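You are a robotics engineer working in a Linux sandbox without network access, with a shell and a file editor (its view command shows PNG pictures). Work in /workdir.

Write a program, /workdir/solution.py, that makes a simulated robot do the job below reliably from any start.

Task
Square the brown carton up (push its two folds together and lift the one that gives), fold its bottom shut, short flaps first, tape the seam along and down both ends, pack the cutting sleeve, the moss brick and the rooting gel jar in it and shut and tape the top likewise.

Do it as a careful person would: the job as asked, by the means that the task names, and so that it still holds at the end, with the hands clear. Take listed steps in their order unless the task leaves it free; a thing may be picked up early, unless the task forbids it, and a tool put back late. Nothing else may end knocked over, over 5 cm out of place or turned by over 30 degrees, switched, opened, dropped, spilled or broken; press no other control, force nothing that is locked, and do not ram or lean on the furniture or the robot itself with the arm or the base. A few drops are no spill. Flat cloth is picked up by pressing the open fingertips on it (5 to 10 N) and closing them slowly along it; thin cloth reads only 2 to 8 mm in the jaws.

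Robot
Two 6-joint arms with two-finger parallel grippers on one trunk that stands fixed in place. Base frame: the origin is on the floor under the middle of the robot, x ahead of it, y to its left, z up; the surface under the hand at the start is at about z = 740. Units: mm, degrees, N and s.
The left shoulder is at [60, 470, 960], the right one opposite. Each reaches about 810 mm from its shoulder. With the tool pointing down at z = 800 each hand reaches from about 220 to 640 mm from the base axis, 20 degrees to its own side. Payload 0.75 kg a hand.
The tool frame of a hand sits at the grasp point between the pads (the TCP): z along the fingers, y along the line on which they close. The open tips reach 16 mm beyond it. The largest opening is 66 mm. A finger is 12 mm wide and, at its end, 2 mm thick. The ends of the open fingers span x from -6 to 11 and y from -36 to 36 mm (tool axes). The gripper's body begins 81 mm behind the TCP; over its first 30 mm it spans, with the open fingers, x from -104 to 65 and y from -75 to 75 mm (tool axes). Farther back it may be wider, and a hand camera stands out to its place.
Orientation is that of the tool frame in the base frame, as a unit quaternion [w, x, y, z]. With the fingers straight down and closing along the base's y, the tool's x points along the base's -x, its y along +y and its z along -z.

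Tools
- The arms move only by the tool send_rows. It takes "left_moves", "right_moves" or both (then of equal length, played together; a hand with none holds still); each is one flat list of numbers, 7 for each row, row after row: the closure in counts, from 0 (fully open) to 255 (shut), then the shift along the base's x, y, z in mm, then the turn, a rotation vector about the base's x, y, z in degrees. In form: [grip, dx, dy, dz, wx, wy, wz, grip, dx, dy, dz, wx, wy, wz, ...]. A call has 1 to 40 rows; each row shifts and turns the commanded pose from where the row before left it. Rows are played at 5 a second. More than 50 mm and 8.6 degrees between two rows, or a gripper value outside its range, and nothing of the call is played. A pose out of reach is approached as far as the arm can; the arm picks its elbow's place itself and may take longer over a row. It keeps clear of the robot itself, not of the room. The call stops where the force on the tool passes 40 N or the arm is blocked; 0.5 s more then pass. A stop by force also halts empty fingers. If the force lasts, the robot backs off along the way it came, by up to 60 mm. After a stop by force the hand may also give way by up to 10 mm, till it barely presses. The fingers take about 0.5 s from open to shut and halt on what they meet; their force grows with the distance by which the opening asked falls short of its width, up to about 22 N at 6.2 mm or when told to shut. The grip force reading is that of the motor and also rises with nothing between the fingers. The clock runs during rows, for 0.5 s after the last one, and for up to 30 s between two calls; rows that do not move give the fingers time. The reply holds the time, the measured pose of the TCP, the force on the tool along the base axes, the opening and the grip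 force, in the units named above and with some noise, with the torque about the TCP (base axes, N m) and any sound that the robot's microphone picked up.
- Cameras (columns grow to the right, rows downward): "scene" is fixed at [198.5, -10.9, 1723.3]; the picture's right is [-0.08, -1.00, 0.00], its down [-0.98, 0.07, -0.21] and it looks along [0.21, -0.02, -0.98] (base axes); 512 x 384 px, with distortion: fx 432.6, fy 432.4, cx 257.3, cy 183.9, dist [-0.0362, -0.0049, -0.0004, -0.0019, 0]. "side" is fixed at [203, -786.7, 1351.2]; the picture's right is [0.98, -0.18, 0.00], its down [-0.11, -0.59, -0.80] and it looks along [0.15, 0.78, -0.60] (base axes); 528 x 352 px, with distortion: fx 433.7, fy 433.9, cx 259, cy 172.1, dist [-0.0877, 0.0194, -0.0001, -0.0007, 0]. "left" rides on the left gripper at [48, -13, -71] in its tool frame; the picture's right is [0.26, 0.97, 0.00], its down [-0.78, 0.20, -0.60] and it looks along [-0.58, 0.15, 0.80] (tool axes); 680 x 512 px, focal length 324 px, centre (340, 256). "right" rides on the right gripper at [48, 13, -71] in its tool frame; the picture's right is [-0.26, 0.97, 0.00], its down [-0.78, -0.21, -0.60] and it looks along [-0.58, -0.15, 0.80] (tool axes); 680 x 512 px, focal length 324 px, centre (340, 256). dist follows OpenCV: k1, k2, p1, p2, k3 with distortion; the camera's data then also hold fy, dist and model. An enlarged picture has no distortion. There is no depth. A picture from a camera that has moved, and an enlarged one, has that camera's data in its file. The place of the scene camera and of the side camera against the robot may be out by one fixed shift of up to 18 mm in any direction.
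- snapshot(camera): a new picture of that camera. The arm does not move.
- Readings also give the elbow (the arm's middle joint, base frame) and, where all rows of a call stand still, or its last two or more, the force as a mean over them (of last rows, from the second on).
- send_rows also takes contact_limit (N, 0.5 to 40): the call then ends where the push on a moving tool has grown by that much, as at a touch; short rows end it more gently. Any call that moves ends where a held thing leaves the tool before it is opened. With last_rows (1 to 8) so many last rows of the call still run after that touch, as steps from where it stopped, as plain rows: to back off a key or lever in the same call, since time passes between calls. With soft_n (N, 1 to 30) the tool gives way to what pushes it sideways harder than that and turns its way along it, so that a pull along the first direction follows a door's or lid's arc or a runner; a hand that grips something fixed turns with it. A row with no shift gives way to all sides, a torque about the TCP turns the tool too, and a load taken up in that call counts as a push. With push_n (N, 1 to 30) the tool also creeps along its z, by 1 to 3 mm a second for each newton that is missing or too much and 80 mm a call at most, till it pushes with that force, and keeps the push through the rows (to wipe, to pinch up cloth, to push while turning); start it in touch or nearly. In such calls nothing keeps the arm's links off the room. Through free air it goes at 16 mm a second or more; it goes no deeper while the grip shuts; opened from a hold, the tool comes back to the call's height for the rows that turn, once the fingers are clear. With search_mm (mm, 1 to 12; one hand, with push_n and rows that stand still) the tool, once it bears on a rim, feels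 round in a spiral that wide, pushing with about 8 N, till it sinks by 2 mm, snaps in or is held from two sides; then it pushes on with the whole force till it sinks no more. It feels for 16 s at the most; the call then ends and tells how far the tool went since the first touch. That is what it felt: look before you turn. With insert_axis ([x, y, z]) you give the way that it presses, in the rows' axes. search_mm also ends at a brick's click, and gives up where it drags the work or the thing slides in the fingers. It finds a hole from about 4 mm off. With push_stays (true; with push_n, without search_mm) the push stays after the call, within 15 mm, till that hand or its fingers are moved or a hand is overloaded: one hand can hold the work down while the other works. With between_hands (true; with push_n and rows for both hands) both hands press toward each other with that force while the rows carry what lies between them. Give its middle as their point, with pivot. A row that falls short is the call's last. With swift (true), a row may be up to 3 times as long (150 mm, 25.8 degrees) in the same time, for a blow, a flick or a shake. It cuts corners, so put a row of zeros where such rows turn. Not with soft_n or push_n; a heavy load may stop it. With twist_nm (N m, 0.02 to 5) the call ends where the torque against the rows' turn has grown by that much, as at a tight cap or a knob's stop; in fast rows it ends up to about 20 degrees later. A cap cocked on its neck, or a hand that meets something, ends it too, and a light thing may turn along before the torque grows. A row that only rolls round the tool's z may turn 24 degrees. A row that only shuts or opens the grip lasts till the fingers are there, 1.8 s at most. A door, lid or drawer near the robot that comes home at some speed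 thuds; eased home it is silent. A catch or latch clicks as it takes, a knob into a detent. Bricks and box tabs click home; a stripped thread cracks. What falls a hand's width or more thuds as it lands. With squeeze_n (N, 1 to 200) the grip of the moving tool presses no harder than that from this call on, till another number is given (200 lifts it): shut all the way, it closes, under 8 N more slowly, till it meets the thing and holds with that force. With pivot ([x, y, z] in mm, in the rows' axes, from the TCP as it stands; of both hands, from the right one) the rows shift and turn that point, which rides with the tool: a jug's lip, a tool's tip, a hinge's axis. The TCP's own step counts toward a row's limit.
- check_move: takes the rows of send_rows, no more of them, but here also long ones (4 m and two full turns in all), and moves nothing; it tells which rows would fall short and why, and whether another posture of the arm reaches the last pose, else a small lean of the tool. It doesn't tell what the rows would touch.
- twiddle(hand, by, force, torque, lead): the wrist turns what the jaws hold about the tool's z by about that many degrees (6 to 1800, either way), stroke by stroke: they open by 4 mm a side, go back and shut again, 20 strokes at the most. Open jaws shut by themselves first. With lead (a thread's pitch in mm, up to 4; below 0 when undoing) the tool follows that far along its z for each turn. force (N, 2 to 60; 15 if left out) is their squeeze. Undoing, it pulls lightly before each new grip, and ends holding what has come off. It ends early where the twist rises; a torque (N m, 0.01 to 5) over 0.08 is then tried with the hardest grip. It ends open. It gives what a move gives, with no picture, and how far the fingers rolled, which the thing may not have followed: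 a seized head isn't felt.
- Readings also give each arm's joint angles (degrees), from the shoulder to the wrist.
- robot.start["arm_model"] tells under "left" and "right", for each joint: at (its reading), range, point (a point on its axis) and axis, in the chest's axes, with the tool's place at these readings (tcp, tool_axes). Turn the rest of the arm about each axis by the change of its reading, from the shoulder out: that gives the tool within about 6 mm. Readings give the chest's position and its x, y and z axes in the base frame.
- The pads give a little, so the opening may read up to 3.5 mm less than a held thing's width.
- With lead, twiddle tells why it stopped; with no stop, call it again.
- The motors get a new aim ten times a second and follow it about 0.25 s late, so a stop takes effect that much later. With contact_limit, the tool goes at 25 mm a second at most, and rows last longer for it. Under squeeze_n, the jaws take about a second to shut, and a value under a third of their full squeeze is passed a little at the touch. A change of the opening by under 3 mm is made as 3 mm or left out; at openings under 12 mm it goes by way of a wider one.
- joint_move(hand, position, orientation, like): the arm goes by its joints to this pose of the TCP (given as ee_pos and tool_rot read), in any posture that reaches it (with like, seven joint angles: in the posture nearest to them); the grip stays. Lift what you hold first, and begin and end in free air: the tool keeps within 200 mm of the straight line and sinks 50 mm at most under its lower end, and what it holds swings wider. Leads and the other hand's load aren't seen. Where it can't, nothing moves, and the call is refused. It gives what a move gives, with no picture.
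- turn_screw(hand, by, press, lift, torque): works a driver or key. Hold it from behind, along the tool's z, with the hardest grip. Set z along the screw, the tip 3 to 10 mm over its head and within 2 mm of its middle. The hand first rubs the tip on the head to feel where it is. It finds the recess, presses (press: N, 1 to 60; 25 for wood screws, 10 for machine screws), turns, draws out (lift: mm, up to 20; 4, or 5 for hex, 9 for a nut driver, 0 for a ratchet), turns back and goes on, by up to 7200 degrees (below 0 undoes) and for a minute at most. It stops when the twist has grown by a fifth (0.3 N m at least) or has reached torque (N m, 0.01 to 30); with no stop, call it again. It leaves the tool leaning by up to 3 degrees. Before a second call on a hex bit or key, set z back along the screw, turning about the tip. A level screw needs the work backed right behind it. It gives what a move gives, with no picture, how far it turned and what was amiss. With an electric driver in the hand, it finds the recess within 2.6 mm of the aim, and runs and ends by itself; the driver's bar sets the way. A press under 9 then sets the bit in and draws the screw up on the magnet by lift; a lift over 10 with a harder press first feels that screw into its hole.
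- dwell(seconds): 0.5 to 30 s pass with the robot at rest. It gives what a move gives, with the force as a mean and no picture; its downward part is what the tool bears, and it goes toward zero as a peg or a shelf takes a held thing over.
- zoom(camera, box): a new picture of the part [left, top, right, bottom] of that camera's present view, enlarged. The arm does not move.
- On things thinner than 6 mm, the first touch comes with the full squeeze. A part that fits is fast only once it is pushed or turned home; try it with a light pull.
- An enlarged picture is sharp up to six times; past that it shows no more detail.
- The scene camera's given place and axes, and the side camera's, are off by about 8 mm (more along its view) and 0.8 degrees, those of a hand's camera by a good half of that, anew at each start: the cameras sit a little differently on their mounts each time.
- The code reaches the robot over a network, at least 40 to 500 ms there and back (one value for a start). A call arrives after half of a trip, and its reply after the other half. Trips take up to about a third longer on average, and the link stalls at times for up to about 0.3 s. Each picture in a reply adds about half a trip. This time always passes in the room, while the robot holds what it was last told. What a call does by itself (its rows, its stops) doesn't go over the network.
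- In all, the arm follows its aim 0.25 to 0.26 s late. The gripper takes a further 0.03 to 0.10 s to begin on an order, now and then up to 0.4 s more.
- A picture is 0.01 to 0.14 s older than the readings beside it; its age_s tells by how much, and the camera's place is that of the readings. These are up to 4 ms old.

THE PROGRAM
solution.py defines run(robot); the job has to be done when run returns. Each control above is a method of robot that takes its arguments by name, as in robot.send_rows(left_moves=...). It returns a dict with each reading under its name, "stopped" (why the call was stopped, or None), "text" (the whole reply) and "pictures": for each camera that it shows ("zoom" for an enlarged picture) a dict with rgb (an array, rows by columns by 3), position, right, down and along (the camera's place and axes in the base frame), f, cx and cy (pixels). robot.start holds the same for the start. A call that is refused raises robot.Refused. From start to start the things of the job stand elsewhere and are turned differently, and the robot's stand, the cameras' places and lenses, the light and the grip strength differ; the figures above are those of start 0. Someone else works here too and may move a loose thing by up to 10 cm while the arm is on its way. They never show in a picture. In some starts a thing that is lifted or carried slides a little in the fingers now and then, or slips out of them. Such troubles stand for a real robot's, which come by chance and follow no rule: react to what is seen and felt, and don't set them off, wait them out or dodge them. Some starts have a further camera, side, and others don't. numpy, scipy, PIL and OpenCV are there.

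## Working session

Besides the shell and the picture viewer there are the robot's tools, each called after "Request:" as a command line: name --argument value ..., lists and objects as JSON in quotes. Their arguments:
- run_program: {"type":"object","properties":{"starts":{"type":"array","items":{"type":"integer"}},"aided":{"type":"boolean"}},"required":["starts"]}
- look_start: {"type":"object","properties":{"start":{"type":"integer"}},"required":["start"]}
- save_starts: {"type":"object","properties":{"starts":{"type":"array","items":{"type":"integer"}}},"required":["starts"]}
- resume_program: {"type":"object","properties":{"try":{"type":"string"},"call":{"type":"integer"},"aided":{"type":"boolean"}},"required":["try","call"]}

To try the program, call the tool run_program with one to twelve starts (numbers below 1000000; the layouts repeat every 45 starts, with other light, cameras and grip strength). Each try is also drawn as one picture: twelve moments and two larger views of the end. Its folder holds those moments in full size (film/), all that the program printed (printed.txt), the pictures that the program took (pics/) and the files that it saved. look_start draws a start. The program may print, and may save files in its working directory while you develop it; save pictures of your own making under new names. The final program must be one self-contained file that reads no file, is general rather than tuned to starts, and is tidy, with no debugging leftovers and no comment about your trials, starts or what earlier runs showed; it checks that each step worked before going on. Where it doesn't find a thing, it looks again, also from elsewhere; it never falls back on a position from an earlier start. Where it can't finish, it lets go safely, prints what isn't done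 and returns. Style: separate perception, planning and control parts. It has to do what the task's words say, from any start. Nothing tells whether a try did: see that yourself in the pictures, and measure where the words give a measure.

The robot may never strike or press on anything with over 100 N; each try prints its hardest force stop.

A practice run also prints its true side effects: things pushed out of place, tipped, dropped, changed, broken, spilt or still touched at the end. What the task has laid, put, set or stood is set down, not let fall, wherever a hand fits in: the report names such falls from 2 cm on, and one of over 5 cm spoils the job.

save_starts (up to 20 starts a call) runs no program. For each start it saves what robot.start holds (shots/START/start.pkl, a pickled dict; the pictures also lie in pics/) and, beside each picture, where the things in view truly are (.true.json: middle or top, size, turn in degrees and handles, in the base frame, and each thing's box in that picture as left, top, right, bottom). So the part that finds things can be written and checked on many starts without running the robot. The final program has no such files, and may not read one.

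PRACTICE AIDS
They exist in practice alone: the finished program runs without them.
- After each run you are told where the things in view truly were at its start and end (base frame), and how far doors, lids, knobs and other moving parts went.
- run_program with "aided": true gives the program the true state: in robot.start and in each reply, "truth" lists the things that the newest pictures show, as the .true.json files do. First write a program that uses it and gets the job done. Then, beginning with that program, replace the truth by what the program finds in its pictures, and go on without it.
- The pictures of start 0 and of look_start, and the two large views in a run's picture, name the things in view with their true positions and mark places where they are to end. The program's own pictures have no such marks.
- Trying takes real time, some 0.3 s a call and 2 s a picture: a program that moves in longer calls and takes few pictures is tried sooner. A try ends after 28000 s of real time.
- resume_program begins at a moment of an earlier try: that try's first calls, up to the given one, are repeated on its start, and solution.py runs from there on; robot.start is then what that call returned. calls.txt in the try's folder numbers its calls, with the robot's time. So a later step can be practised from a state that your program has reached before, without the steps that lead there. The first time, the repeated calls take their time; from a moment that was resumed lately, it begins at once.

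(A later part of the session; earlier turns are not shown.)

View /workdir/view/m1.png

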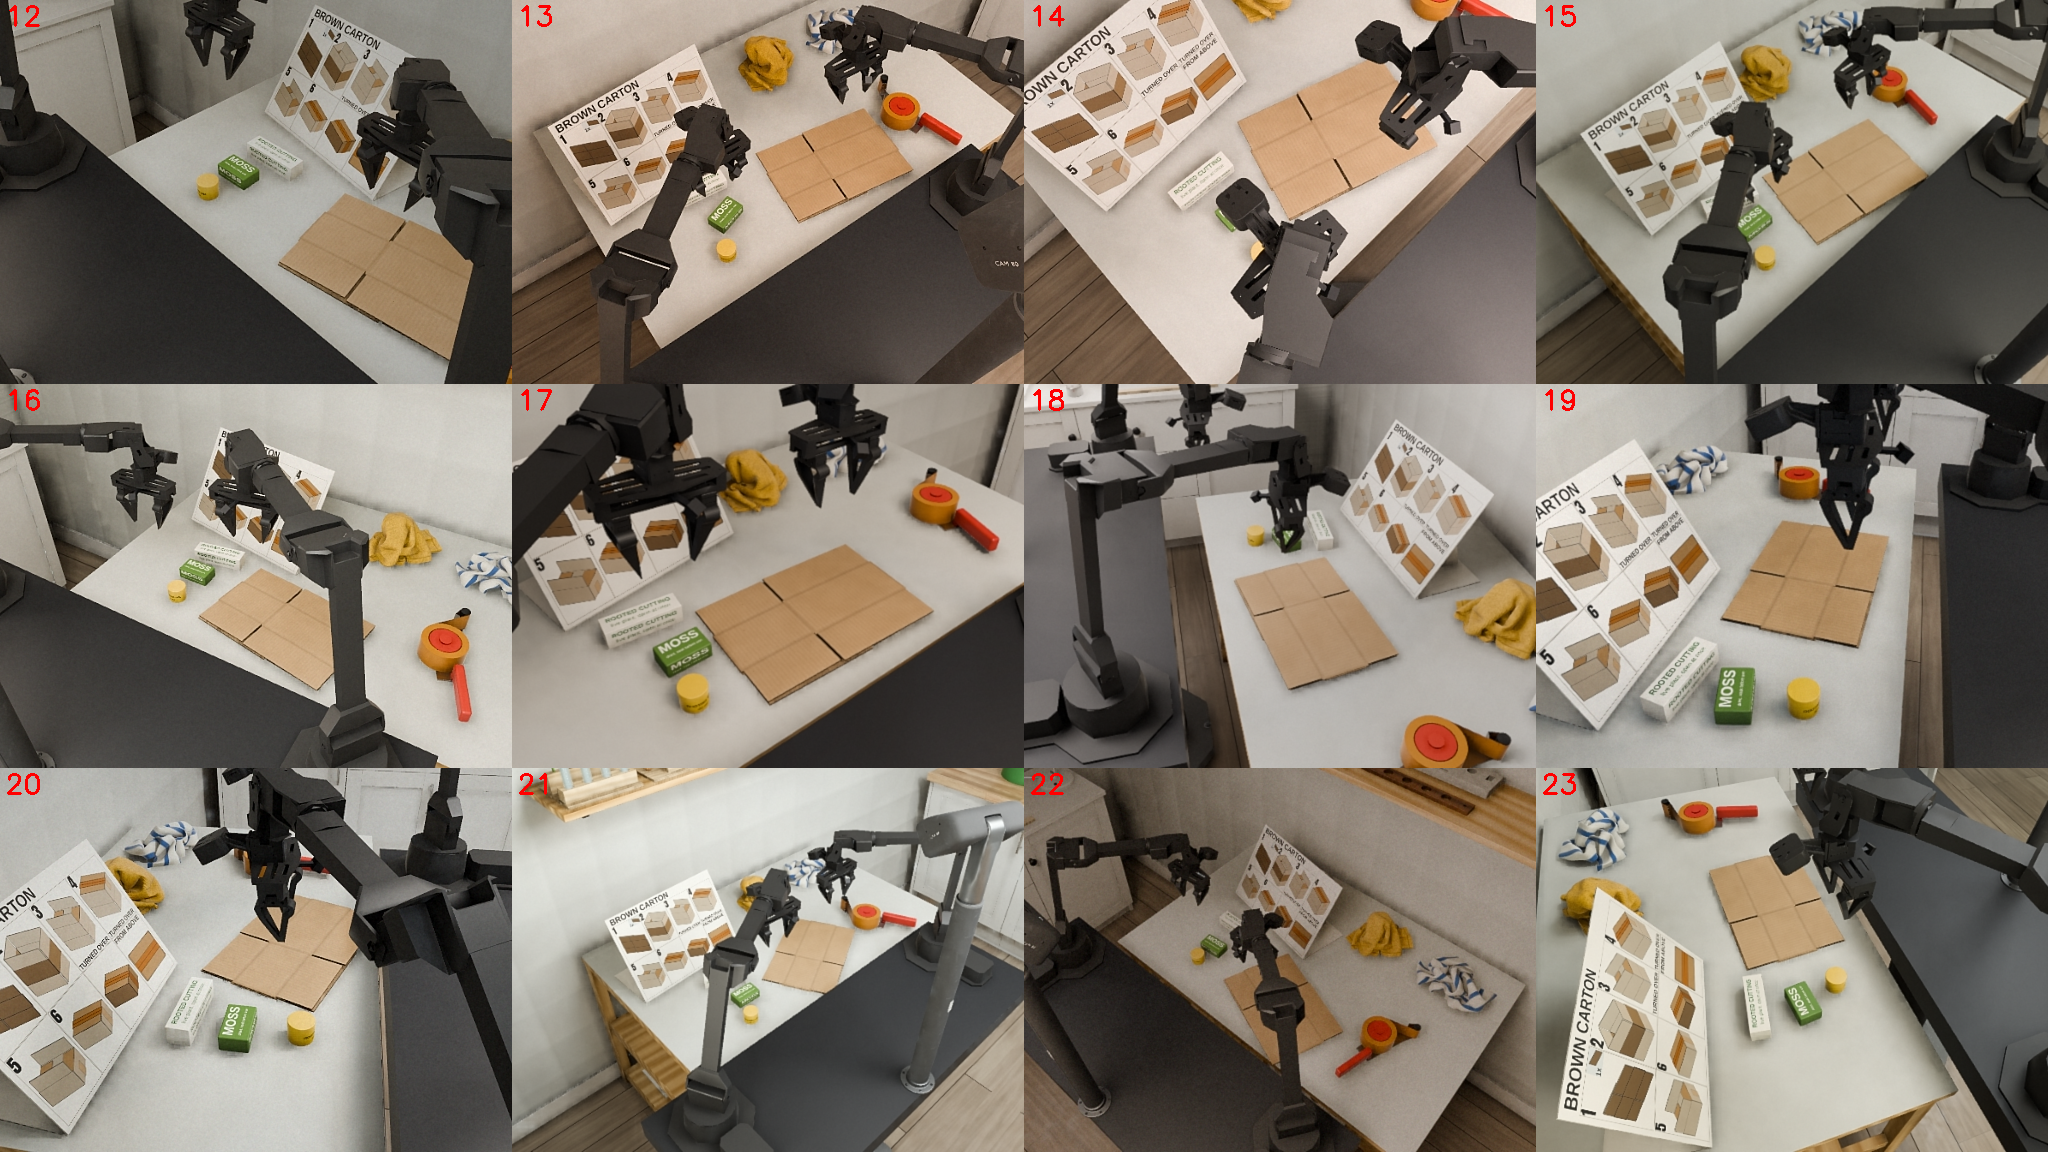

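```bash
cd /workdir; cat > solution.py <<'E'
import os, sys, numpy as np
def run(robot):
    print(os.getcwd(), os.listdir('.'), sys.version)
    print(robot.start.keys())
    print([x for x in dir(robot) if not x.startswith('_')])
    for t in robot.start['truth']: print(t)
    r=robot.zoom(camera='scene', box=[0,50,250,350])
    print(r['text'])
    print({k:v for k,v in r['pictures']['zoom'].items() if k!='rgb'}, r['pictures']['zoom']['rgb'].shape)
    r=robot.zoom(camera='scene', box=[380,60,512,200])
    r=robot.send_rows(left_moves=[0,0,0,0,0,0,0])
    print(r['text'])
    print(r.keys(), r['pictures'].keys())
E
```

```text
(no output)
```

Request:
run_program --starts '[17]' --aided true

```text
start 17: the program ran to its end; ended at 2 s after 3 calls; force stops 0; side effects: none; picture: runs/005_start17/film.png
truly, at the start (base frame, mm): brown carton middle [411.0, -132.0, 742.0], turned -92.0 degrees; cutting sleeve middle [562.0, 66.0, 759.0], turned -95.0 degrees; brown carton inside top [367.0, -130.0, 818.0], turned -92.0 degrees; moss brick middle [454.0, 41.0, 756.0], turned -89.0 degrees; rooting gel jar middle [364.0, 70.0, 760.0], turned -81.0 degrees; brown carton back wall middle [406.0, -282.0, 751.0], turned to 178.0 degrees (shut 90.0, open 0.0); brown carton back bottom flap middle [317.0, -279.0, 751.0], turned to 0.0 degrees (shut 90.0, open 0.0); brown carton front bottom flap middle [323.0, -129.0, 742.0], turned to 0.0 degrees (shut 90.0, open 0.0); brown carton left wall middle [413.0, -97.0, 748.0], turned to 2.0 degrees (shut 90.0, open 0.0); brown carton left bottom flap middle [328.0, -94.0, 748.0], turned to 0.0 degrees (shut 90.0, open 0.0); brown carton right wall middle [404.0, -317.0, 744.0], turned to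 2.0 degrees (shut 90.0, open 0.0); brown carton right bottom flap middle [320.0, -314.0, 744.0], turned to -0.0 degrees (shut 90.0, open 0.0); brown carton back top flap middle [494.0, -285.0, 751.0], turned to 0.0 degrees (shut 90.0, open 0.0); brown carton front top flap middle [500.0, -135.0, 742.0], turned to 0.0 degrees (shut 90.0, open 0.0); brown carton left top flap middle [497.0, -100.0, 748.0], turned to 0.0 degrees (shut 90.0, open 0.0); brown carton right top flap middle [489.0, -320.0, 744.0], turned to -0.0 degrees (shut 90.0, open 0.0)
truly, at the end (base frame, mm): brown carton middle [411.0, -132.0, 742.0], turned -92.0 degrees; cutting sleeve middle [562.0, 66.0, 759.0], turned -95.0 degrees; brown carton inside top [367.0, -130.0, 818.0], turned -92.0 degrees; moss brick middle [454.0, 41.0, 756.0], turned -89.0 degrees; rooting gel jar middle [364.0, 70.0, 760.0], turned -81.0 degrees; brown carton back wall middle [406.0, -282.0, 751.0], turned to 178.0 degrees (shut 90.0, open 0.0); brown carton back bottom flap middle [317.0, -279.0, 751.0], turned to 0.0 degrees (shut 90.0, open 0.0); brown carton front bottom flap middle [323.0, -129.0, 742.0], turned to 0.0 degrees (shut 90.0, open 0.0); brown carton left wall middle [413.0, -97.0, 748.0], turned to 2.0 degrees (shut 90.0, open 0.0); brown carton left bottom flap middle [328.0, -94.0, 748.0], turned to 0.0 degrees (shut 90.0, open 0.0); brown carton right wall middle [404.0, -317.0, 744.0], turned to 2.0 degrees (shut 90.0, open 0.0); brown carton right bottom flap middle [320.0, -314.0, 744.0], turned to -0.0 degrees (shut 90.0, open 0.0); brown carton back top flap middle [494.0, -285.0, 751.0], turned to 0.0 degrees (shut 90.0, open 0.0); brown carton front top flap middle [500.0, -135.0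, 742.0], turned to 0.0 degrees (shut 90.0, open 0.0); brown carton left top flap middle [497.0, -100.0, 748.0], turned to 0.0 degrees (shut 90.0, open 0.0); brown carton right top flap middle [489.0, -320.0, 744.0], turned to -0.0 degrees (shut 90.0, open 0.0)
truly, parts that move: brown carton back wall turns from 90 (shut) to 0 (open) degrees: 178 at the start, 178 to 178 on the way, 178 at the end; brown carton back bottom flap turns from 90 (shut) to 0 (open) degrees: 0 at the start, 0 to 0 on the way, 0 at the end; brown carton front bottom flap turns from 90 (shut) to 0 (open) degrees: 0 at the start, 0 to 0 on the way, 0 at the end; brown carton left wall turns from 90 (shut) to 0 (open) degrees: 2 at the start, 2 to 2 on the way, 2 at the end; brown carton left bottom flap turns from 90 (shut) to 0 (open) degrees: 0 at the start, 0 to 0 on the way, 0 at the end; brown carton right wall turns from 90 (shut) to 0 (open) degrees: 2 at the start, 2 to 2 on the way, 2 at the end; brown carton right bottom flap turns from 90 (shut) to 0 (open) degrees: -0 at the start, -0 to -0 on the way, -0 at the end; brown carton back top flap turns from 90 (shut) to 0 (open) degrees: 0 at the start, 0 to 0 on the way, 0 at the end
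e': [494.0, -285.0, 751.0], 'handles': [[524.0, -286.0, 751.0]], 'moves': 'turns', 'axis': [0.04, 1.0, 0.0], 'pivot': [456.0, -284.0, 751.0], 'now': 0.0, 'shut_open': [90.0, 0.0]}
{'name': 'brown carton front top flap', 'centre': [500.0, -135.0, 742.0], 'handles': [[530.0, -137.0, 742.0]], 'moves': 'turns', 'axis': [-0.04, -1.0, 0.0], 'pivot': [462.0, -134.0, 742.0], 'now': 0.0, 'shut_open': [90.0, 0.0]}
{'name': 'brown carton left top flap', 'centre': [497.0, -100.0, 748.0], 'handles': [[527.0, -101.0, 748.0]], 'moves': 'turns', 'axis': [0.04, 1.0, -0.03], 'pivot': [459.0, -99.0, 748.0], 'now': 0.0, 'shut_open': [90.0, 0.0]}
{'name': 'brown carton right top flap', 'centre': [489.0, -320.0, 744.0], 'handles': [[519.0, -321.0, 744.0]], 'moves': 'turns', 'axis': [-0.04, -1.0, 0.03], 'pivot': [451.0, -319.0, 744.0], 'now': -0.0, 'shut_open': [90.0, 0.0]}
1.26 times; it has an f, cx and cy of its own
{'position': array([-103.2,  259. , 1373. ]), 'right': array([-0.5808, -0.8141,  0.    ]), 'down': array([-0.5039,  0.3595, -0.7854]), 'along': array([ 0.6394, -0.4562, -0.6189]), 'f': 644.5, 'cx': 347.5, 'cy': 171.0, 'age_s': 0.026} (384, 512, 3)
time_s: 1.5
left_ee_pos: [345.1, 79.5, 1041.4]
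left_tool_rot: [-0.004, 0.001, 1.0, 0.006]
left_wrist_force: [0.6, -1.8, 1.7]
left_mean force: [1.03, -0.89, 0.53]
left_ft_torque: [0.16, 0.07, -0.03]
left_gripper_width: 66.0
left_grip_force: 0.0
left_joint angles: [53.9, 27.0, 0.0, 55.2, 0.0, 98.7, 53.8]
left_elbow: [172.0, 317.0, 1200.1]
right_ee_pos: [369.2, -198.5, 1025.3]
right_tool_rot: [-0.003, -0.002, 1.0, -0.004]
right_wrist_force: [1.2, -0.2, 0.3]
right_mean force: [0.26, -0.41, -0.16]
right_ft_torque: [0.12, -0.05, 0.04]
right_gripper_width: 66.0
right_grip_force: 0.1
right_joint angles: [41.4, 10.7, 0.0, 83.0, -0.2, 87.0, 41.2]
right_elbow: [146.2, -394.9, 1243.9]
left joints allow a turn about the tool's z of: [220.0, -120.0]
chest position: [0.1, -0.1, 960.0]
chest axes: [[1.0, 0.0, 0.0], [0.0, 1.0, 0.0], [0.0, 0.0, 1.0]]
dict_keys(['stopped', 'text', 'time_s', 'left_ee_pos', 'left_tool_rot', 'left_wrist_force', 'left_mean force', 'left_ft_torque', 'left_gripper_width', 'left_grip_force', 'left_joint angles', 'left_elbow', 'right_ee_pos', 'right_tool_rot', 'right_wrist_force', 'right_mean force', 'right_ft_torque', 'right_gripper_width', 'right_grip_force', 'right_joint angles', 'right_elbow', "left joints allow a turn about the tool's z of", 'chest position', 'chest axes', 'truth', 'pictures']) dict_keys([])
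```

```bash
cd /workdir; ls -R runs/005_start17; head -c 1500 runs/005_start17/printed.txt; cat runs/005_start17/calls.txt
```

```text
runs/005_start17:
calls.txt
film
film.png
pics
printed.txt
solution.py

runs/005_start17/film:
00_0s.png
01_0s.png
02_0s.png
03_0s.png
04_0s.png
05_0s.png
06_2s.png
07_2s.png
08_2s.png
09_2s.png
10_2s.png
11_2s.png

runs/005_start17/pics:
000_left.json
000_left.png
000_right.json
000_right.png
000_scene.json
000_scene.png
000_side.json
000_side.png
001_zoom.json
001_zoom.png
002_zoom.json
002_zoom.png
/workdir/runs/005_start17 ['.link', 'solution.py', 'printed.txt', 'pics'] 3.13.15 (main, Aug  5 2026, 12:25:43) [GCC 15.3.0]
dict_keys(['stopped', 'text', 'time_s', 'left_ee_pos', 'left_tool_rot', 'left_wrist_force', 'left_ft_torque', 'left_gripper_width', 'left_grip_force', 'left_joint angles', 'left_elbow', 'right_ee_pos', 'right_tool_rot', 'right_wrist_force', 'right_ft_torque', 'right_gripper_width', 'right_grip_force', 'right_joint angles', 'right_elbow', 'chest position', 'chest axes', 'truth', 'pictures', 'arm_model'])
['Refused', 'start']
{'name': 'brown carton', 'centre': [411.0, -132.0, 742.0], 'size': [220.0, 101.0, 4.0], 'yaw': -92.0, 'tilt': 0, 'foot_top_z': [740.0, 743.0]}
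{'name': 'cutting sleeve', 'centre': [562.0, 66.0, 759.0], 'size': [140.0, 42.0, 38.0], 'yaw': -95.0, 'tilt': 0, 'foot_top_z': [740.0, 778.0]}
{'name': 'brown carton inside', 'top': [367.0, -130.0, 818.0], 'size': [208.0, 138.0], 'yaw': -92.0}
{'name': 'moss brick', 'centre': [454.0, 41.0, 756.0], 'size': [85.0, 52.0, 32.0], 'yaw': -89.0, 'tilt': 0, 'foot_top_z': [740.0, 772.0]}
{'name': 'rooting gel jar', 'centre': [364.0, 70.0, 760.0], 'size': [48.0, 48.0, 40.0], 'yaw': -81.0, 'tilt': 0, 'foot_top_z': [740.0, 780.0]}
{'name': 'brown carton back wall', 'centre': [406.0, -282.0, 751.0], 'moves': 'turns', 'axis': [-1.0, 0.04, 0.0], 'pivot': [402.0, -392.0, 749.0], 'now': 178.0, 'shut_open': [90.0, 0.0]}
{'name': 'brown carton back bottom flap', 'centre': [317.0, -279.0, 751.0], 'handles': [[2861 0.1 s zoom
2 0.5 s zoom
3 1.5 s send_rows
```

View /workdir/runs/005_start17/film.png

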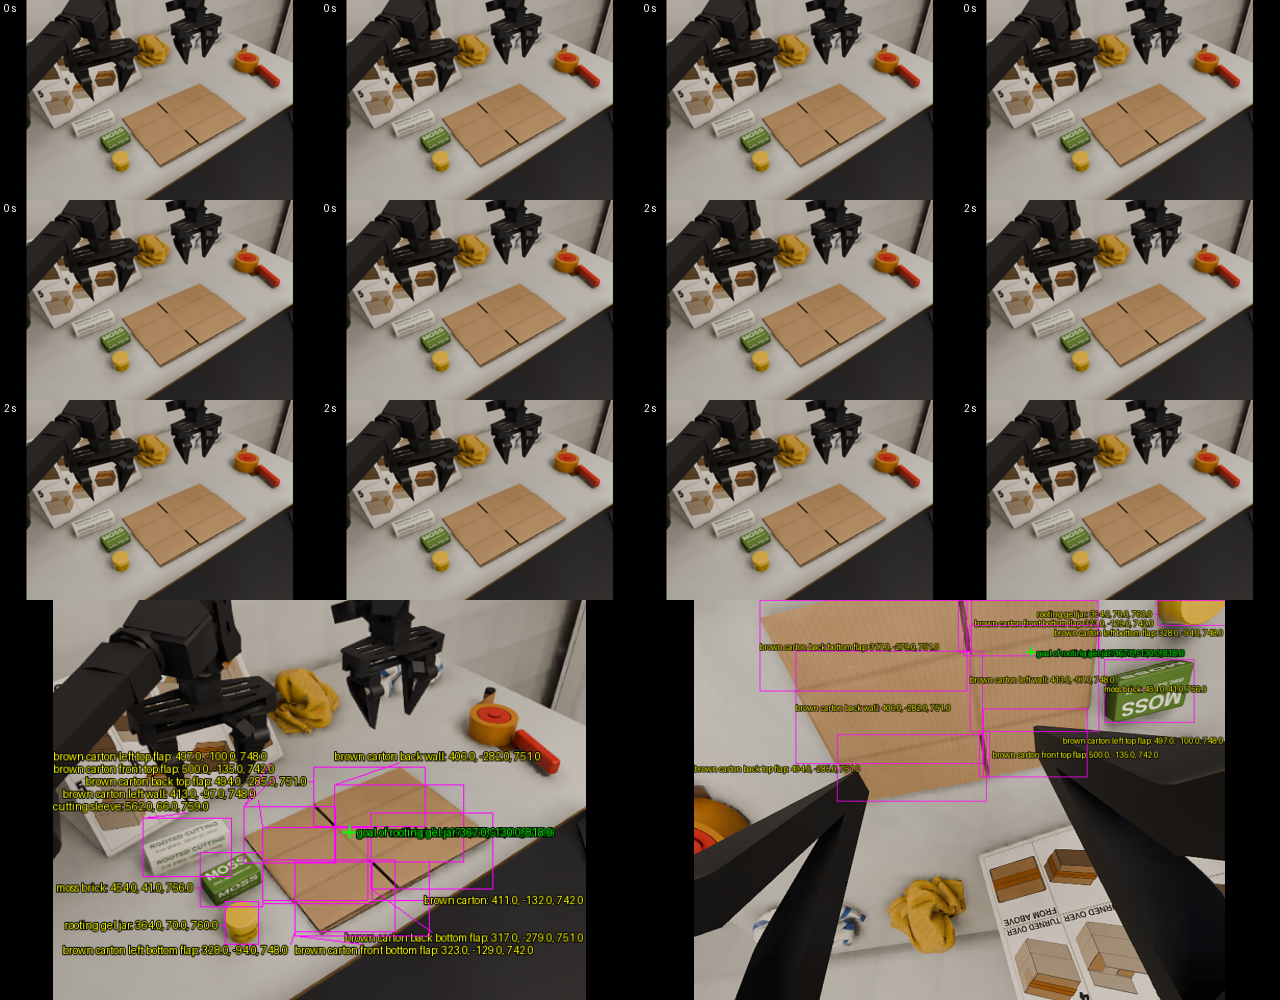

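```bash
cd /workdir; mkdir -p src; cat > src/base0.py <<'E'
import os, sys, json, pickle, math, numpy as np, cv2
from scipy.spatial.transform import Rotation as Rot
np.set_printoptions(precision=1, suppress=True, linewidth=200)
def q2R(q): return Rot.from_quat([q[1],q[2],q[3],q[0]]).as_matrix()
def R2q(R):
    q=Rot.from_matrix(R).as_quat(); return [float(q[3]),float(q[0]),float(q[1]),float(q[2])]
def rv(v): return Rot.from_rotvec(np.radians(np.array(v,float))).as_matrix()
def unit(v):
    v=np.array(v,float); return v/np.linalg.norm(v)
def frame(z,x):
    z=unit(z); x=np.array(x,float); x=unit(x-z*(x@z)); return np.c_[x,np.cross(z,x),z]
DOWN=frame([0,0,-1],[-1,0,0])
class Bot:
    def __init__(s,robot):
        s.r=robot; s.last=robot.start; s.n=0
        s.p={h:np.array(s.last[h+'_ee_pos']) for h in ('left','right')}
        s.R={h:q2R(s.last[h+'_tool_rot']) for h in ('left','right')}
        s.g={'left':0,'right':0}
    def rows(s,h,p,R,g,n):
        dp=(np.array(p,float)-s.p[h])/n; dw=np.degrees(Rot.from_matrix(R@s.R[h].T).as_rotvec())/n
        return [[g,*dp,*dw] for _ in range(n)]
    def go(s,h,p=None,R=None,g=None,step=40,rstep=8,**kw):
        p=s.p[h] if p is None else np.array(p,float); R=s.R[h] if R is None else R; g=s.g[h] if g is None else g
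        n=max(1,int(np.ceil(np.linalg.norm(p-s.p[h])/step)),int(np.ceil(np.degrees(Rot.from_matrix(R@s.R[h].T).magnitude())/rstep)))
        rows=s.rows(h,p,R,g,n)
        for i in range(0,n,40):
            r=s.r.send_rows(**{h+'_moves':[float(x) for row in rows[i:i+40] for x in row]},**kw); s.last=r
        s.p[h]=p; s.R[h]=R; s.g[h]=g
        print(h,'cmd',p,'got',np.array(r[h+'_ee_pos']),'roterr',np.degrees(Rot.from_matrix(q2R(r[h+'_tool_rot'])@R.T).as_rotvec()),'F',r[h+'_wrist_force'],'q',r[h+'_joint angles'],r['stopped'])
        return r
E
cat src/base0.py > solution.py; cat >> solution.py <<'E'
def run(robot):
    b=Bot(robot)
    # leaflet at about (740,100,873)
    b.go('left',[480,150,1000],rv([0,-20,0])@DOWN)
    r=robot.snapshot(camera='left')
    robot.zoom(camera='left',box=[140,60,540,360])
    b.go('left',[330,300,1050],DOWN)
    b.go('right',[470,-560,900],DOWN)
    r=robot.snapshot(camera='right')
    print(r['text'][:300])
    print([t for t in r['truth'] if 'tape' in t['name']])
    b.go('right',[520,-560,1000],rv([0,25,0])@DOWN)
    r=robot.snapshot(camera='right')
    b.go('right',[560,-470,830],frame([0,-1,-1],[0,-1,1]))
    r=robot.snapshot(camera='right')
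    robot.snapshot(camera='scene')
    robot.snapshot(camera='side')
E
```

```text
(no output)
```

Request:
run_program --starts '[43]' --aided true

```text
start 43: the program ran to its end; ended at 11 s after 12 calls; force stops 0; side effects: none; picture: runs/006_start43/film.png
truly, at the start (base frame, mm): brown carton middle [430.0, -145.0, 742.0], turned -90.0 degrees; cutting sleeve middle [560.0, 120.0, 759.0], turned -90.0 degrees; brown carton inside top [385.0, -145.0, 818.0], turned -90.0 degrees; moss brick middle [460.0, 120.0, 756.0], turned -90.0 degrees; rooting gel jar middle [360.0, 120.0, 760.0], turned -90.0 degrees; brown carton front bottom flap middle [341.0, -145.0, 742.0], turned to 0.0 degrees (shut 90.0, open 0.0); brown carton left bottom flap middle [345.0, -110.0, 748.0], turned to 0.0 degrees (shut 90.0, open 0.0); brown carton back bottom flap middle [341.0, -295.0, 751.0], turned to 0.0 degrees (shut 90.0, open 0.0); brown carton left wall middle [430.0, -110.0, 748.0], turned to 2.0 degrees (shut 90.0, open 0.0); brown carton back wall middle [430.0, -295.0, 751.0], turned to 178.0 degrees (shut 90.0, open 0.0); brown carton front top flap middle [519.0, -145.0, 742.0], turned to 0.0 degrees (shut 90.0, open 0.0); brown carton left top flap middle [515.0, -110.0, 748.0], turned to 0.0 degrees (shut 90.0, open 0.0); brown carton back top flap middle [519.0, -295.0, 751.0], turned to 0.0 degrees (shut 90.0, open 0.0); red tape gun middle [470.0, -560.0, 769.0], turned 0.0 degrees
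truly, at the end (base frame, mm): brown carton middle [430.0, -145.0, 742.0], turned -90.0 degrees; cutting sleeve middle [560.0, 120.0, 759.0], turned -90.0 degrees; brown carton inside top [385.0, -145.0, 818.0], turned -90.0 degrees; moss brick middle [460.0, 120.0, 756.0], turned -90.0 degrees; rooting gel jar middle [360.0, 120.0, 760.0], turned -90.0 degrees; red tape gun middle [470.0, -560.0, 769.0], turned 0.0 degrees; brown carton right top flap middle [515.0, -330.0, 744.0], turned to -0.0 degrees (shut 90.0, open 0.0); brown carton back top flap middle [519.0, -295.0, 751.0], turned to 0.0 degrees (shut 90.0, open 0.0); brown carton right wall middle [430.0, -330.0, 744.0], turned to 2.0 degrees (shut 90.0, open 0.0); brown carton back wall middle [430.0, -295.0, 751.0], turned to 178.0 degrees (shut 90.0, open 0.0); brown carton back bottom flap middle [341.0, -295.0, 751.0], turned to 0.0 degrees (shut 90.0, open 0.0); yellow t-shirt middle [858.0, -326.0, 772.0], its own corners (two of the hem, then the upper outer ends) [[779.0, -330.0, 741.0], [851.0, -322.0, 741.0], [907.0, -424.0, 741.0], [803.0, -249.0, 741.0]], the middle of its top edge [942.0, -348.0, 745.0], 20% lying open; brown carton front top flap middle [519.0, -145.0, 742.0], turned to 0.0 degrees (shut 90.0, open 0.0); tea towel middle [856.0, -632.0, 763.0], its own corners [[866.0, -494.0, 741.0], [787.0, -639.0, 741.0], [928.0, -740.0, 741.0], [934.0, -600.0, 752.0]], 23% lying open; brown carton left top flap middle [515.0, -110.0, 748.0], turned to 0.0 degrees (shut 90.0, open 0.0); brown carton left wall middle [430.0, -110.0, 748.0], turned to 2.0 degrees (shut 90.0, open 0.0)
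truly, parts that move: brown carton front bottom flap turns from 90 (shut) to 0 (open) degrees: 0 at the start, 0 to 0 on the way, 0 at the end; brown carton left bottom flap turns from 90 (shut) to 0 (open) degrees: 0 at the start, 0 to 0 on the way, 0 at the end; brown carton back bottom flap turns from 90 (shut) to 0 (open) degrees: 0 at the start, 0 to 0 on the way, 0 at the end; brown carton left wall turns from 90 (shut) to 0 (open) degrees: 2 at the start, 2 to 2 on the way, 2 at the end; brown carton back wall turns from 90 (shut) to 0 (open) degrees: 178 at the start, 178 to 178 on the way, 178 at the end; brown carton front top flap turns from 90 (shut) to 0 (open) degrees: 0 at the start, 0 to 0 on the way, 0 at the end; brown carton left top flap turns from 90 (shut) to 0 (open) degrees: 0 at the start, 0 to 0 on the way, 0 at the end; brown carton back top flap turns from 90 (shut) to 0 (open) degrees: 0 at the start, 0 to 0 on the way, 0 at the end
left cmd [ 480.  150. 1000.] got [478.5 147.3 997.8] roterr [-0.1  0.5  0.1] F [5.2, -4.4, 2.9] q [42.5, 24.5, 0.0, 69.8, -13.6, 71.7, 45.2] None
left cmd [ 330.  300. 1050.] got [ 332.9  297.2 1052.5] roterr [-0.2  0.   0. ] F [5.7, -3.8, 0.8] q [32.3, -6.9, 0.0, 99.3, 0.2, 87.5, 32.2] None
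right cmd [ 470. -560.  900.] got [ 466.1 -557.5  904.5] roterr [0.7 0.2 0.2] F [-9.1, 1.8, -1.4] q [-12.5, 16.9, 0.0, 97.8, 0.7, 65.7, -13.0] None
taken
[{'name': 'red tape gun', 'centre': [470.0, -560.0, 769.0], 'size': [307.0, 125.0, 58.0], 'yaw': 0.0, 'tilt': 0, 'foot_top_z': [740.0, 798.0], 'handles': [[376.0, -577.0, 769.0]]}]
right cmd [ 520. -560. 1000.] got [ 518.7 -559.8 1000.5] roterr [ 1.  -0.4 -0.6] F [-16.2, 2.0, -4.5] q [-9.8, 45.1, 0.0, 34.7, -3.6, 124.5, -10.9] None
right cmd [ 560. -470.  830.] got [ 556.8 -470.7  825. ] roterr [ 0.8  1.8 -1.5] F [7.3, 2.3, -0.1] q [15.4, 48.0, 0.0, 71.6, -42.1, 80.8, -59.3] None
```

```bash
cd /workdir; ls runs/006_start43/pics/*.png; cat > tools/m.py <<'E'
#!/usr/bin/env python3
# montage: m.py out cols scale [-r] files...
import sys,cv2,numpy as np,os
out,cols,sc=sys.argv[1],int(sys.argv[2]),float(sys.argv[3]); fs=sys.argv[4:]
ims=[]
for f in fs:
    rot=f.endswith(':r'); f=f[:-2] if rot else f
    im=cv2.imread(f)
    if rot: im=im[::-1,::-1].copy()
    im=cv2.resize(im,None,fx=sc,fy=sc,interpolation=cv2.INTER_AREA if sc<1 else cv2.INTER_CUBIC)
    cv2.putText(im,os.path.basename(f)[:-4],(3,14),0,0.5,(0,0,255),1)
    ims.append(im)
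h=max(i.shape[0] for i in ims);w=max(i.shape[1] for i in ims)
rows=(len(ims)+cols-1)//cols
M=np.zeros((rows*h,cols*w,3),np.uint8)
for k,i in enumerate(ims):
    M[k//cols*h:k//cols*h+i.shape[0],k%cols*w:k%cols*w+i.shape[1]]=i
cv2.imwrite(out,M)
E
chmod +x tools/m.py; P=runs/006_start43/pics; tools/m.py view/a.png 2 1 $P/002_left.png:r $P/003_zoom.png:r $P/006_right.png:r $P/008_right.png:r $P/010_right.png:r $P/011_scene.png
```

```text
runs/006_start43/pics/000_left.png
runs/006_start43/pics/000_right.png
runs/006_start43/pics/000_scene.png
runs/006_start43/pics/000_side.png
runs/006_start43/pics/002_left.png
runs/006_start43/pics/003_zoom.png
runs/006_start43/pics/007_right.png
runs/006_start43/pics/009_right.png
runs/006_start43/pics/011_right.png
runs/006_start43/pics/012_scene.png
runs/006_start43/pics/013_side.png[ WARN:0@0.030] global loadsave.cpp:275 findDecoder imread_('runs/006_start43/pics/006_right.png'): can't open/read file: check file path/integrity
Traceback (most recent call last):
  File "/workdir/tools/m.py", line 9, in <module>
    if rot: im=im[::-1,::-1].copy()
               ~~^^^^^^^^^^^
TypeError: 'NoneType' object is not subscriptable
```

View /workdir/view/a.png

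```text
The path /workdir/view/a.png does not exist. Please provide a valid path.
```

```bash
cd /workdir; P=runs/006_start43/pics; tools/m.py view/a.png 2 1 $P/002_left.png:r $P/003_zoom.png:r $P/007_right.png:r $P/009_right.png:r $P/011_right.png:r $P/012_scene.png
```

```text
(no output)
```

View /workdir/view/a.png

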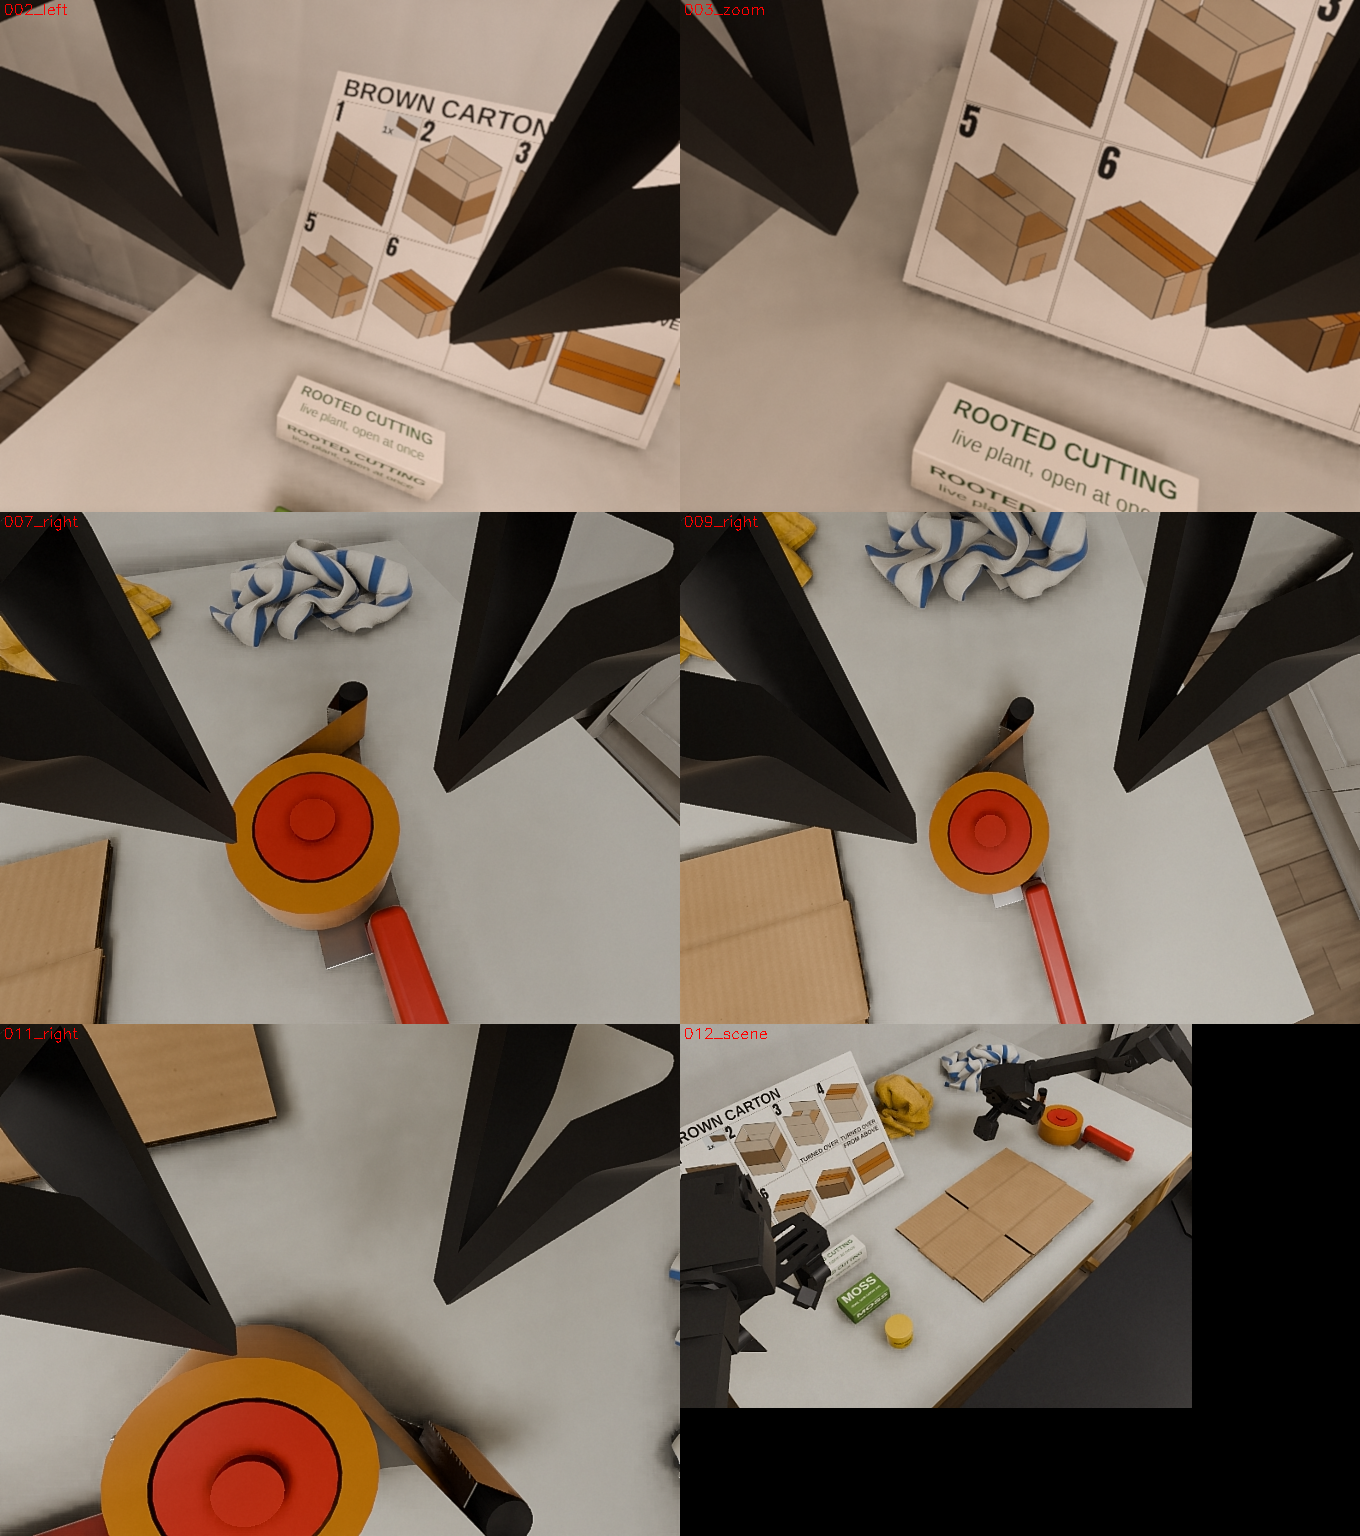

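```bash
cd /workdir; cat src/base0.py > solution.py; cat >> solution.py <<'E'
def proj(c,P):
    d=np.array(P,float)-c['position']; z=d@c['along']
    return np.array([c['cx']+c['f']*(d@c['right'])/z, c['cy']+c['f']*(d@c['down'])/z]),z
def zoomat(robot,cam,P,rad):
    c=robot.snapshot(camera=cam)['pictures'][cam]
    (u,v),z=proj(c,P); s=rad*c['f']/z
    H,W=c['rgb'].shape[:2]
    box=[max(0,u-s*4/3),max(0,v-s),min(W,u+s*4/3),min(H,v+s)]
    try: return robot.zoom(camera=cam,box=[int(x) for x in box])
    except Exception as e: print(e)
def lookfrom(b,h,campos,target,up):
    # tool pose so that camera at campos looks at target with picture-down direction 'up'
    sg=1 if h=='left' else -1
    Ct=np.c_[[0.26*sg,0.97,0],[-0.78,0.2*sg,-0.6],[-0.58,0.15*sg,0.8]]
    Ct=Rot.from_matrix(Ct).as_matrix()
    a=unit(np.array(target,float)-campos); d=unit(np.array(up,float)-a*(a@up)); Cw=np.c_[np.cross(d,a),d,a]
    R=Cw@Ct.T; p=np.array(campos,float)-R@np.array([48,-13*sg,-71])
    b.go(h,p,R)
def run(robot):
    b=Bot(robot)
    b.go('right',[450,-400,1000],DOWN)
    lookfrom(b,'right',[520,-560,1050],[540,-560,770],[1,0,0])
    zoomat(robot,'right',[470,-560,790],130)
    zoomat(robot,'right',[590,-570,790],40)
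    lookfrom(b,'right',[560,-400,930],[590,-570,770],[0,-1,0])
    zoomat(robot,'right',[580,-570,770],50)
    b.go('right',[450,-500,1000],DOWN)
    b.go('right',[450,-700,1000],DOWN)
    lookfrom(b,'right',[480,-740,950],[560,-570,770],[1,0,0])
    zoomat(robot,'right',[560,-570,770],70)
    zoomat(robot,'right',[420,-570,770],70)
    b.go('right',[450,-700,1000],DOWN)
    b.go('right',[400,-250,1000],DOWN)
    lookfrom(b,'right',[420,-250,1050],[750,50,870],[0,0,1])
    zoomat(robot,'right',[750,0,870],120)
E
```

```text
(no output)
```

Request:
run_program --starts '[43]'

```text
start 43: the program ran to its end; ended at 22 s after 21 calls; force stops 0; side effects: none; picture: runs/007_start43/film.png
truly, at the start (base frame, mm): brown carton middle [430.0, -145.0, 742.0], turned -90.0 degrees; cutting sleeve middle [560.0, 120.0, 759.0], turned -90.0 degrees; brown carton inside top [385.0, -145.0, 818.0], turned -90.0 degrees; moss brick middle [460.0, 120.0, 756.0], turned -90.0 degrees; rooting gel jar middle [360.0, 120.0, 760.0], turned -90.0 degrees; brown carton front bottom flap middle [341.0, -145.0, 742.0], turned to 0.0 degrees (shut 90.0, open 0.0); brown carton left bottom flap middle [345.0, -110.0, 748.0], turned to 0.0 degrees (shut 90.0, open 0.0); brown carton back bottom flap middle [341.0, -295.0, 751.0], turned to 0.0 degrees (shut 90.0, open 0.0); brown carton left wall middle [430.0, -110.0, 748.0], turned to 2.0 degrees (shut 90.0, open 0.0); brown carton back wall middle [430.0, -295.0, 751.0], turned to 178.0 degrees (shut 90.0, open 0.0); brown carton front top flap middle [519.0, -145.0, 742.0], turned to 0.0 degrees (shut 90.0, open 0.0); brown carton left top flap middle [515.0, -110.0, 748.0], turned to 0.0 degrees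 (shut 90.0, open 0.0); brown carton back top flap middle [519.0, -295.0, 751.0], turned to 0.0 degrees (shut 90.0, open 0.0); red tape gun middle [470.0, -560.0, 769.0], turned 0.0 degrees
truly, at the end (base frame, mm): brown carton middle [430.0, -145.0, 742.0], turned -90.0 degrees; cutting sleeve middle [560.0, 120.0, 759.0], turned -90.0 degrees; brown carton inside top [385.0, -145.0, 818.0], turned -90.0 degrees; moss brick middle [460.0, 120.0, 756.0], turned -90.0 degrees; rooting gel jar middle [360.0, 120.0, 760.0], turned -90.0 degrees; brown carton front top flap middle [519.0, -145.0, 742.0], turned to 0.0 degrees (shut 90.0, open 0.0); brown carton left top flap middle [515.0, -110.0, 748.0], turned to 0.0 degrees (shut 90.0, open 0.0); brown carton left wall middle [430.0, -110.0, 748.0], turned to 2.0 degrees (shut 90.0, open 0.0); brown carton back top flap middle [519.0, -295.0, 751.0], turned to 0.0 degrees (shut 90.0, open 0.0); brown carton back wall middle [430.0, -295.0, 751.0], turned to 178.0 degrees (shut 90.0, open 0.0); brown carton left bottom flap middle [345.0, -110.0, 748.0], turned to 0.0 degrees (shut 90.0, open 0.0); brown carton front bottom flap middle [341.0, -145.0, 742.0], turned to 0.0 degrees (shut 90.0, open 0.0); brown carton back bottom flap middle [341.0, -295.0, 751.0], turned to 0.0 degrees (shut 90.0, open 0.0); carton leaflet middle [760.0, 50.0, 873.0], turned -90.0 degrees; red tape gun middle [470.0, -560.0, 769.0], turned 0.0 degrees
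truly, parts that move: brown carton front bottom flap turns from 90 (shut) to 0 (open) degrees: 0 at the start, 0 to 0 on the way, 0 at the end; brown carton left bottom flap turns from 90 (shut) to 0 (open) degrees: 0 at the start, 0 to 0 on the way, 0 at the end; brown carton back bottom flap turns from 90 (shut) to 0 (open) degrees: 0 at the start, 0 to 0 on the way, 0 at the end; brown carton left wall turns from 90 (shut) to 0 (open) degrees: 2 at the start, 2 to 2 on the way, 2 at the end; brown carton back wall turns from 90 (shut) to 0 (open) degrees: 178 at the start, 178 to 178 on the way, 178 at the end; brown carton front top flap turns from 90 (shut) to 0 (open) degrees: 0 at the start, 0 to 0 on the way, 0 at the end; brown carton left top flap turns from 90 (shut) to 0 (open) degrees: 0 at the start, 0 to 0 on the way, 0 at the end; brown carton back top flap turns from 90 (shut) to 0 (open) degrees: 0 at the start, 0 to 0 on the way, 0 at the end
right cmd [ 450. -400. 1000.] got [ 447.8 -397.8  995.2] roterr [0.2 1.  0.1] F [-4.4, -0.6, -3.7] q [10.4, 8.4, 0.0, 91.8, 0.4, 80.8, 10.1] None
right cmd [ 523.5 -560.3  963.4] got [ 517.9 -548.   966.3] roterr [ 0.5 -2.6 -1.8] F [-19.7, 2.6, -5.6] q [-8.4, 48.9, 0.0, 36.0, -3.5, 125.0, -22.9] None
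right cmd [ 571.1 -460.7  869.2] got [ 563.3 -450.   862.9] roterr [-2.8  0.5 -1.3] F [7.7, 0.8, -1.0] q [7.6, 30.7, 0.0, 85.4, -16.4, 56.7, 93.0] None
right cmd [ 450. -500. 1000.] got [ 445.3 -487.6  991.5] roterr [ 0.3 -0.7 -1.3] F [0.0, -0.2, -5.0] q [-2.8, 5.8, 0.0, 95.9, 0.3, 77.6, -1.6] None
right cmd [ 450. -700. 1000.] got [ 443.7 -684.5 1004.1] roterr [ 0.6 -2.5 -1.1] F [-8.7, 4.2, -3.2] q [-30.0, 14.9, 0.0, 81.1, 1.7, 82.2, -29.2] None
right cmd [ 504.1 -683.1  889.2] got [ 496.8 -669.3  892.5] roterr [ 0.4 -0.8 -3.3] F [-15.4, 10.4, -0.3] q [-34.2, 63.0, 0.0, 29.5, 29.4, 125.1, -44.7] None
right cmd [ 450. -700. 1000.] got [ 447.1 -689.   991.9] roterr [ 2.2 -1.4 -0.7] F [10.5, -7.0, 2.7] q [-30.7, 17.4, 0.0, 79.7, 2.6, 82.8, -30.3] None
right cmd [ 400. -250. 1000.] got [ 393.  -240.9 1004.4] roterr [ 0.  -2.5 -1. ] F [-7.9, -4.7, -3.2] q [35.3, 8.0, 0.0, 90.6, -1.5, 79.4, 36.6] None
right cmd [ 478.9 -196.9 1015.1] got [ 473.5 -184.4 1019.1] roterr [ 2.5 -0.5 -0.3] F [1.3, 1.5, 1.4] q [31.9, 8.2, 0.0, 93.8, 9.5, 45.8, -29.0] None
```

```bash
cd /workdir; P=runs/007_start43/pics; tools/m.py view/a.png 2 1 $(ls $P/*zoom.png)
```

```text
(no output)
```

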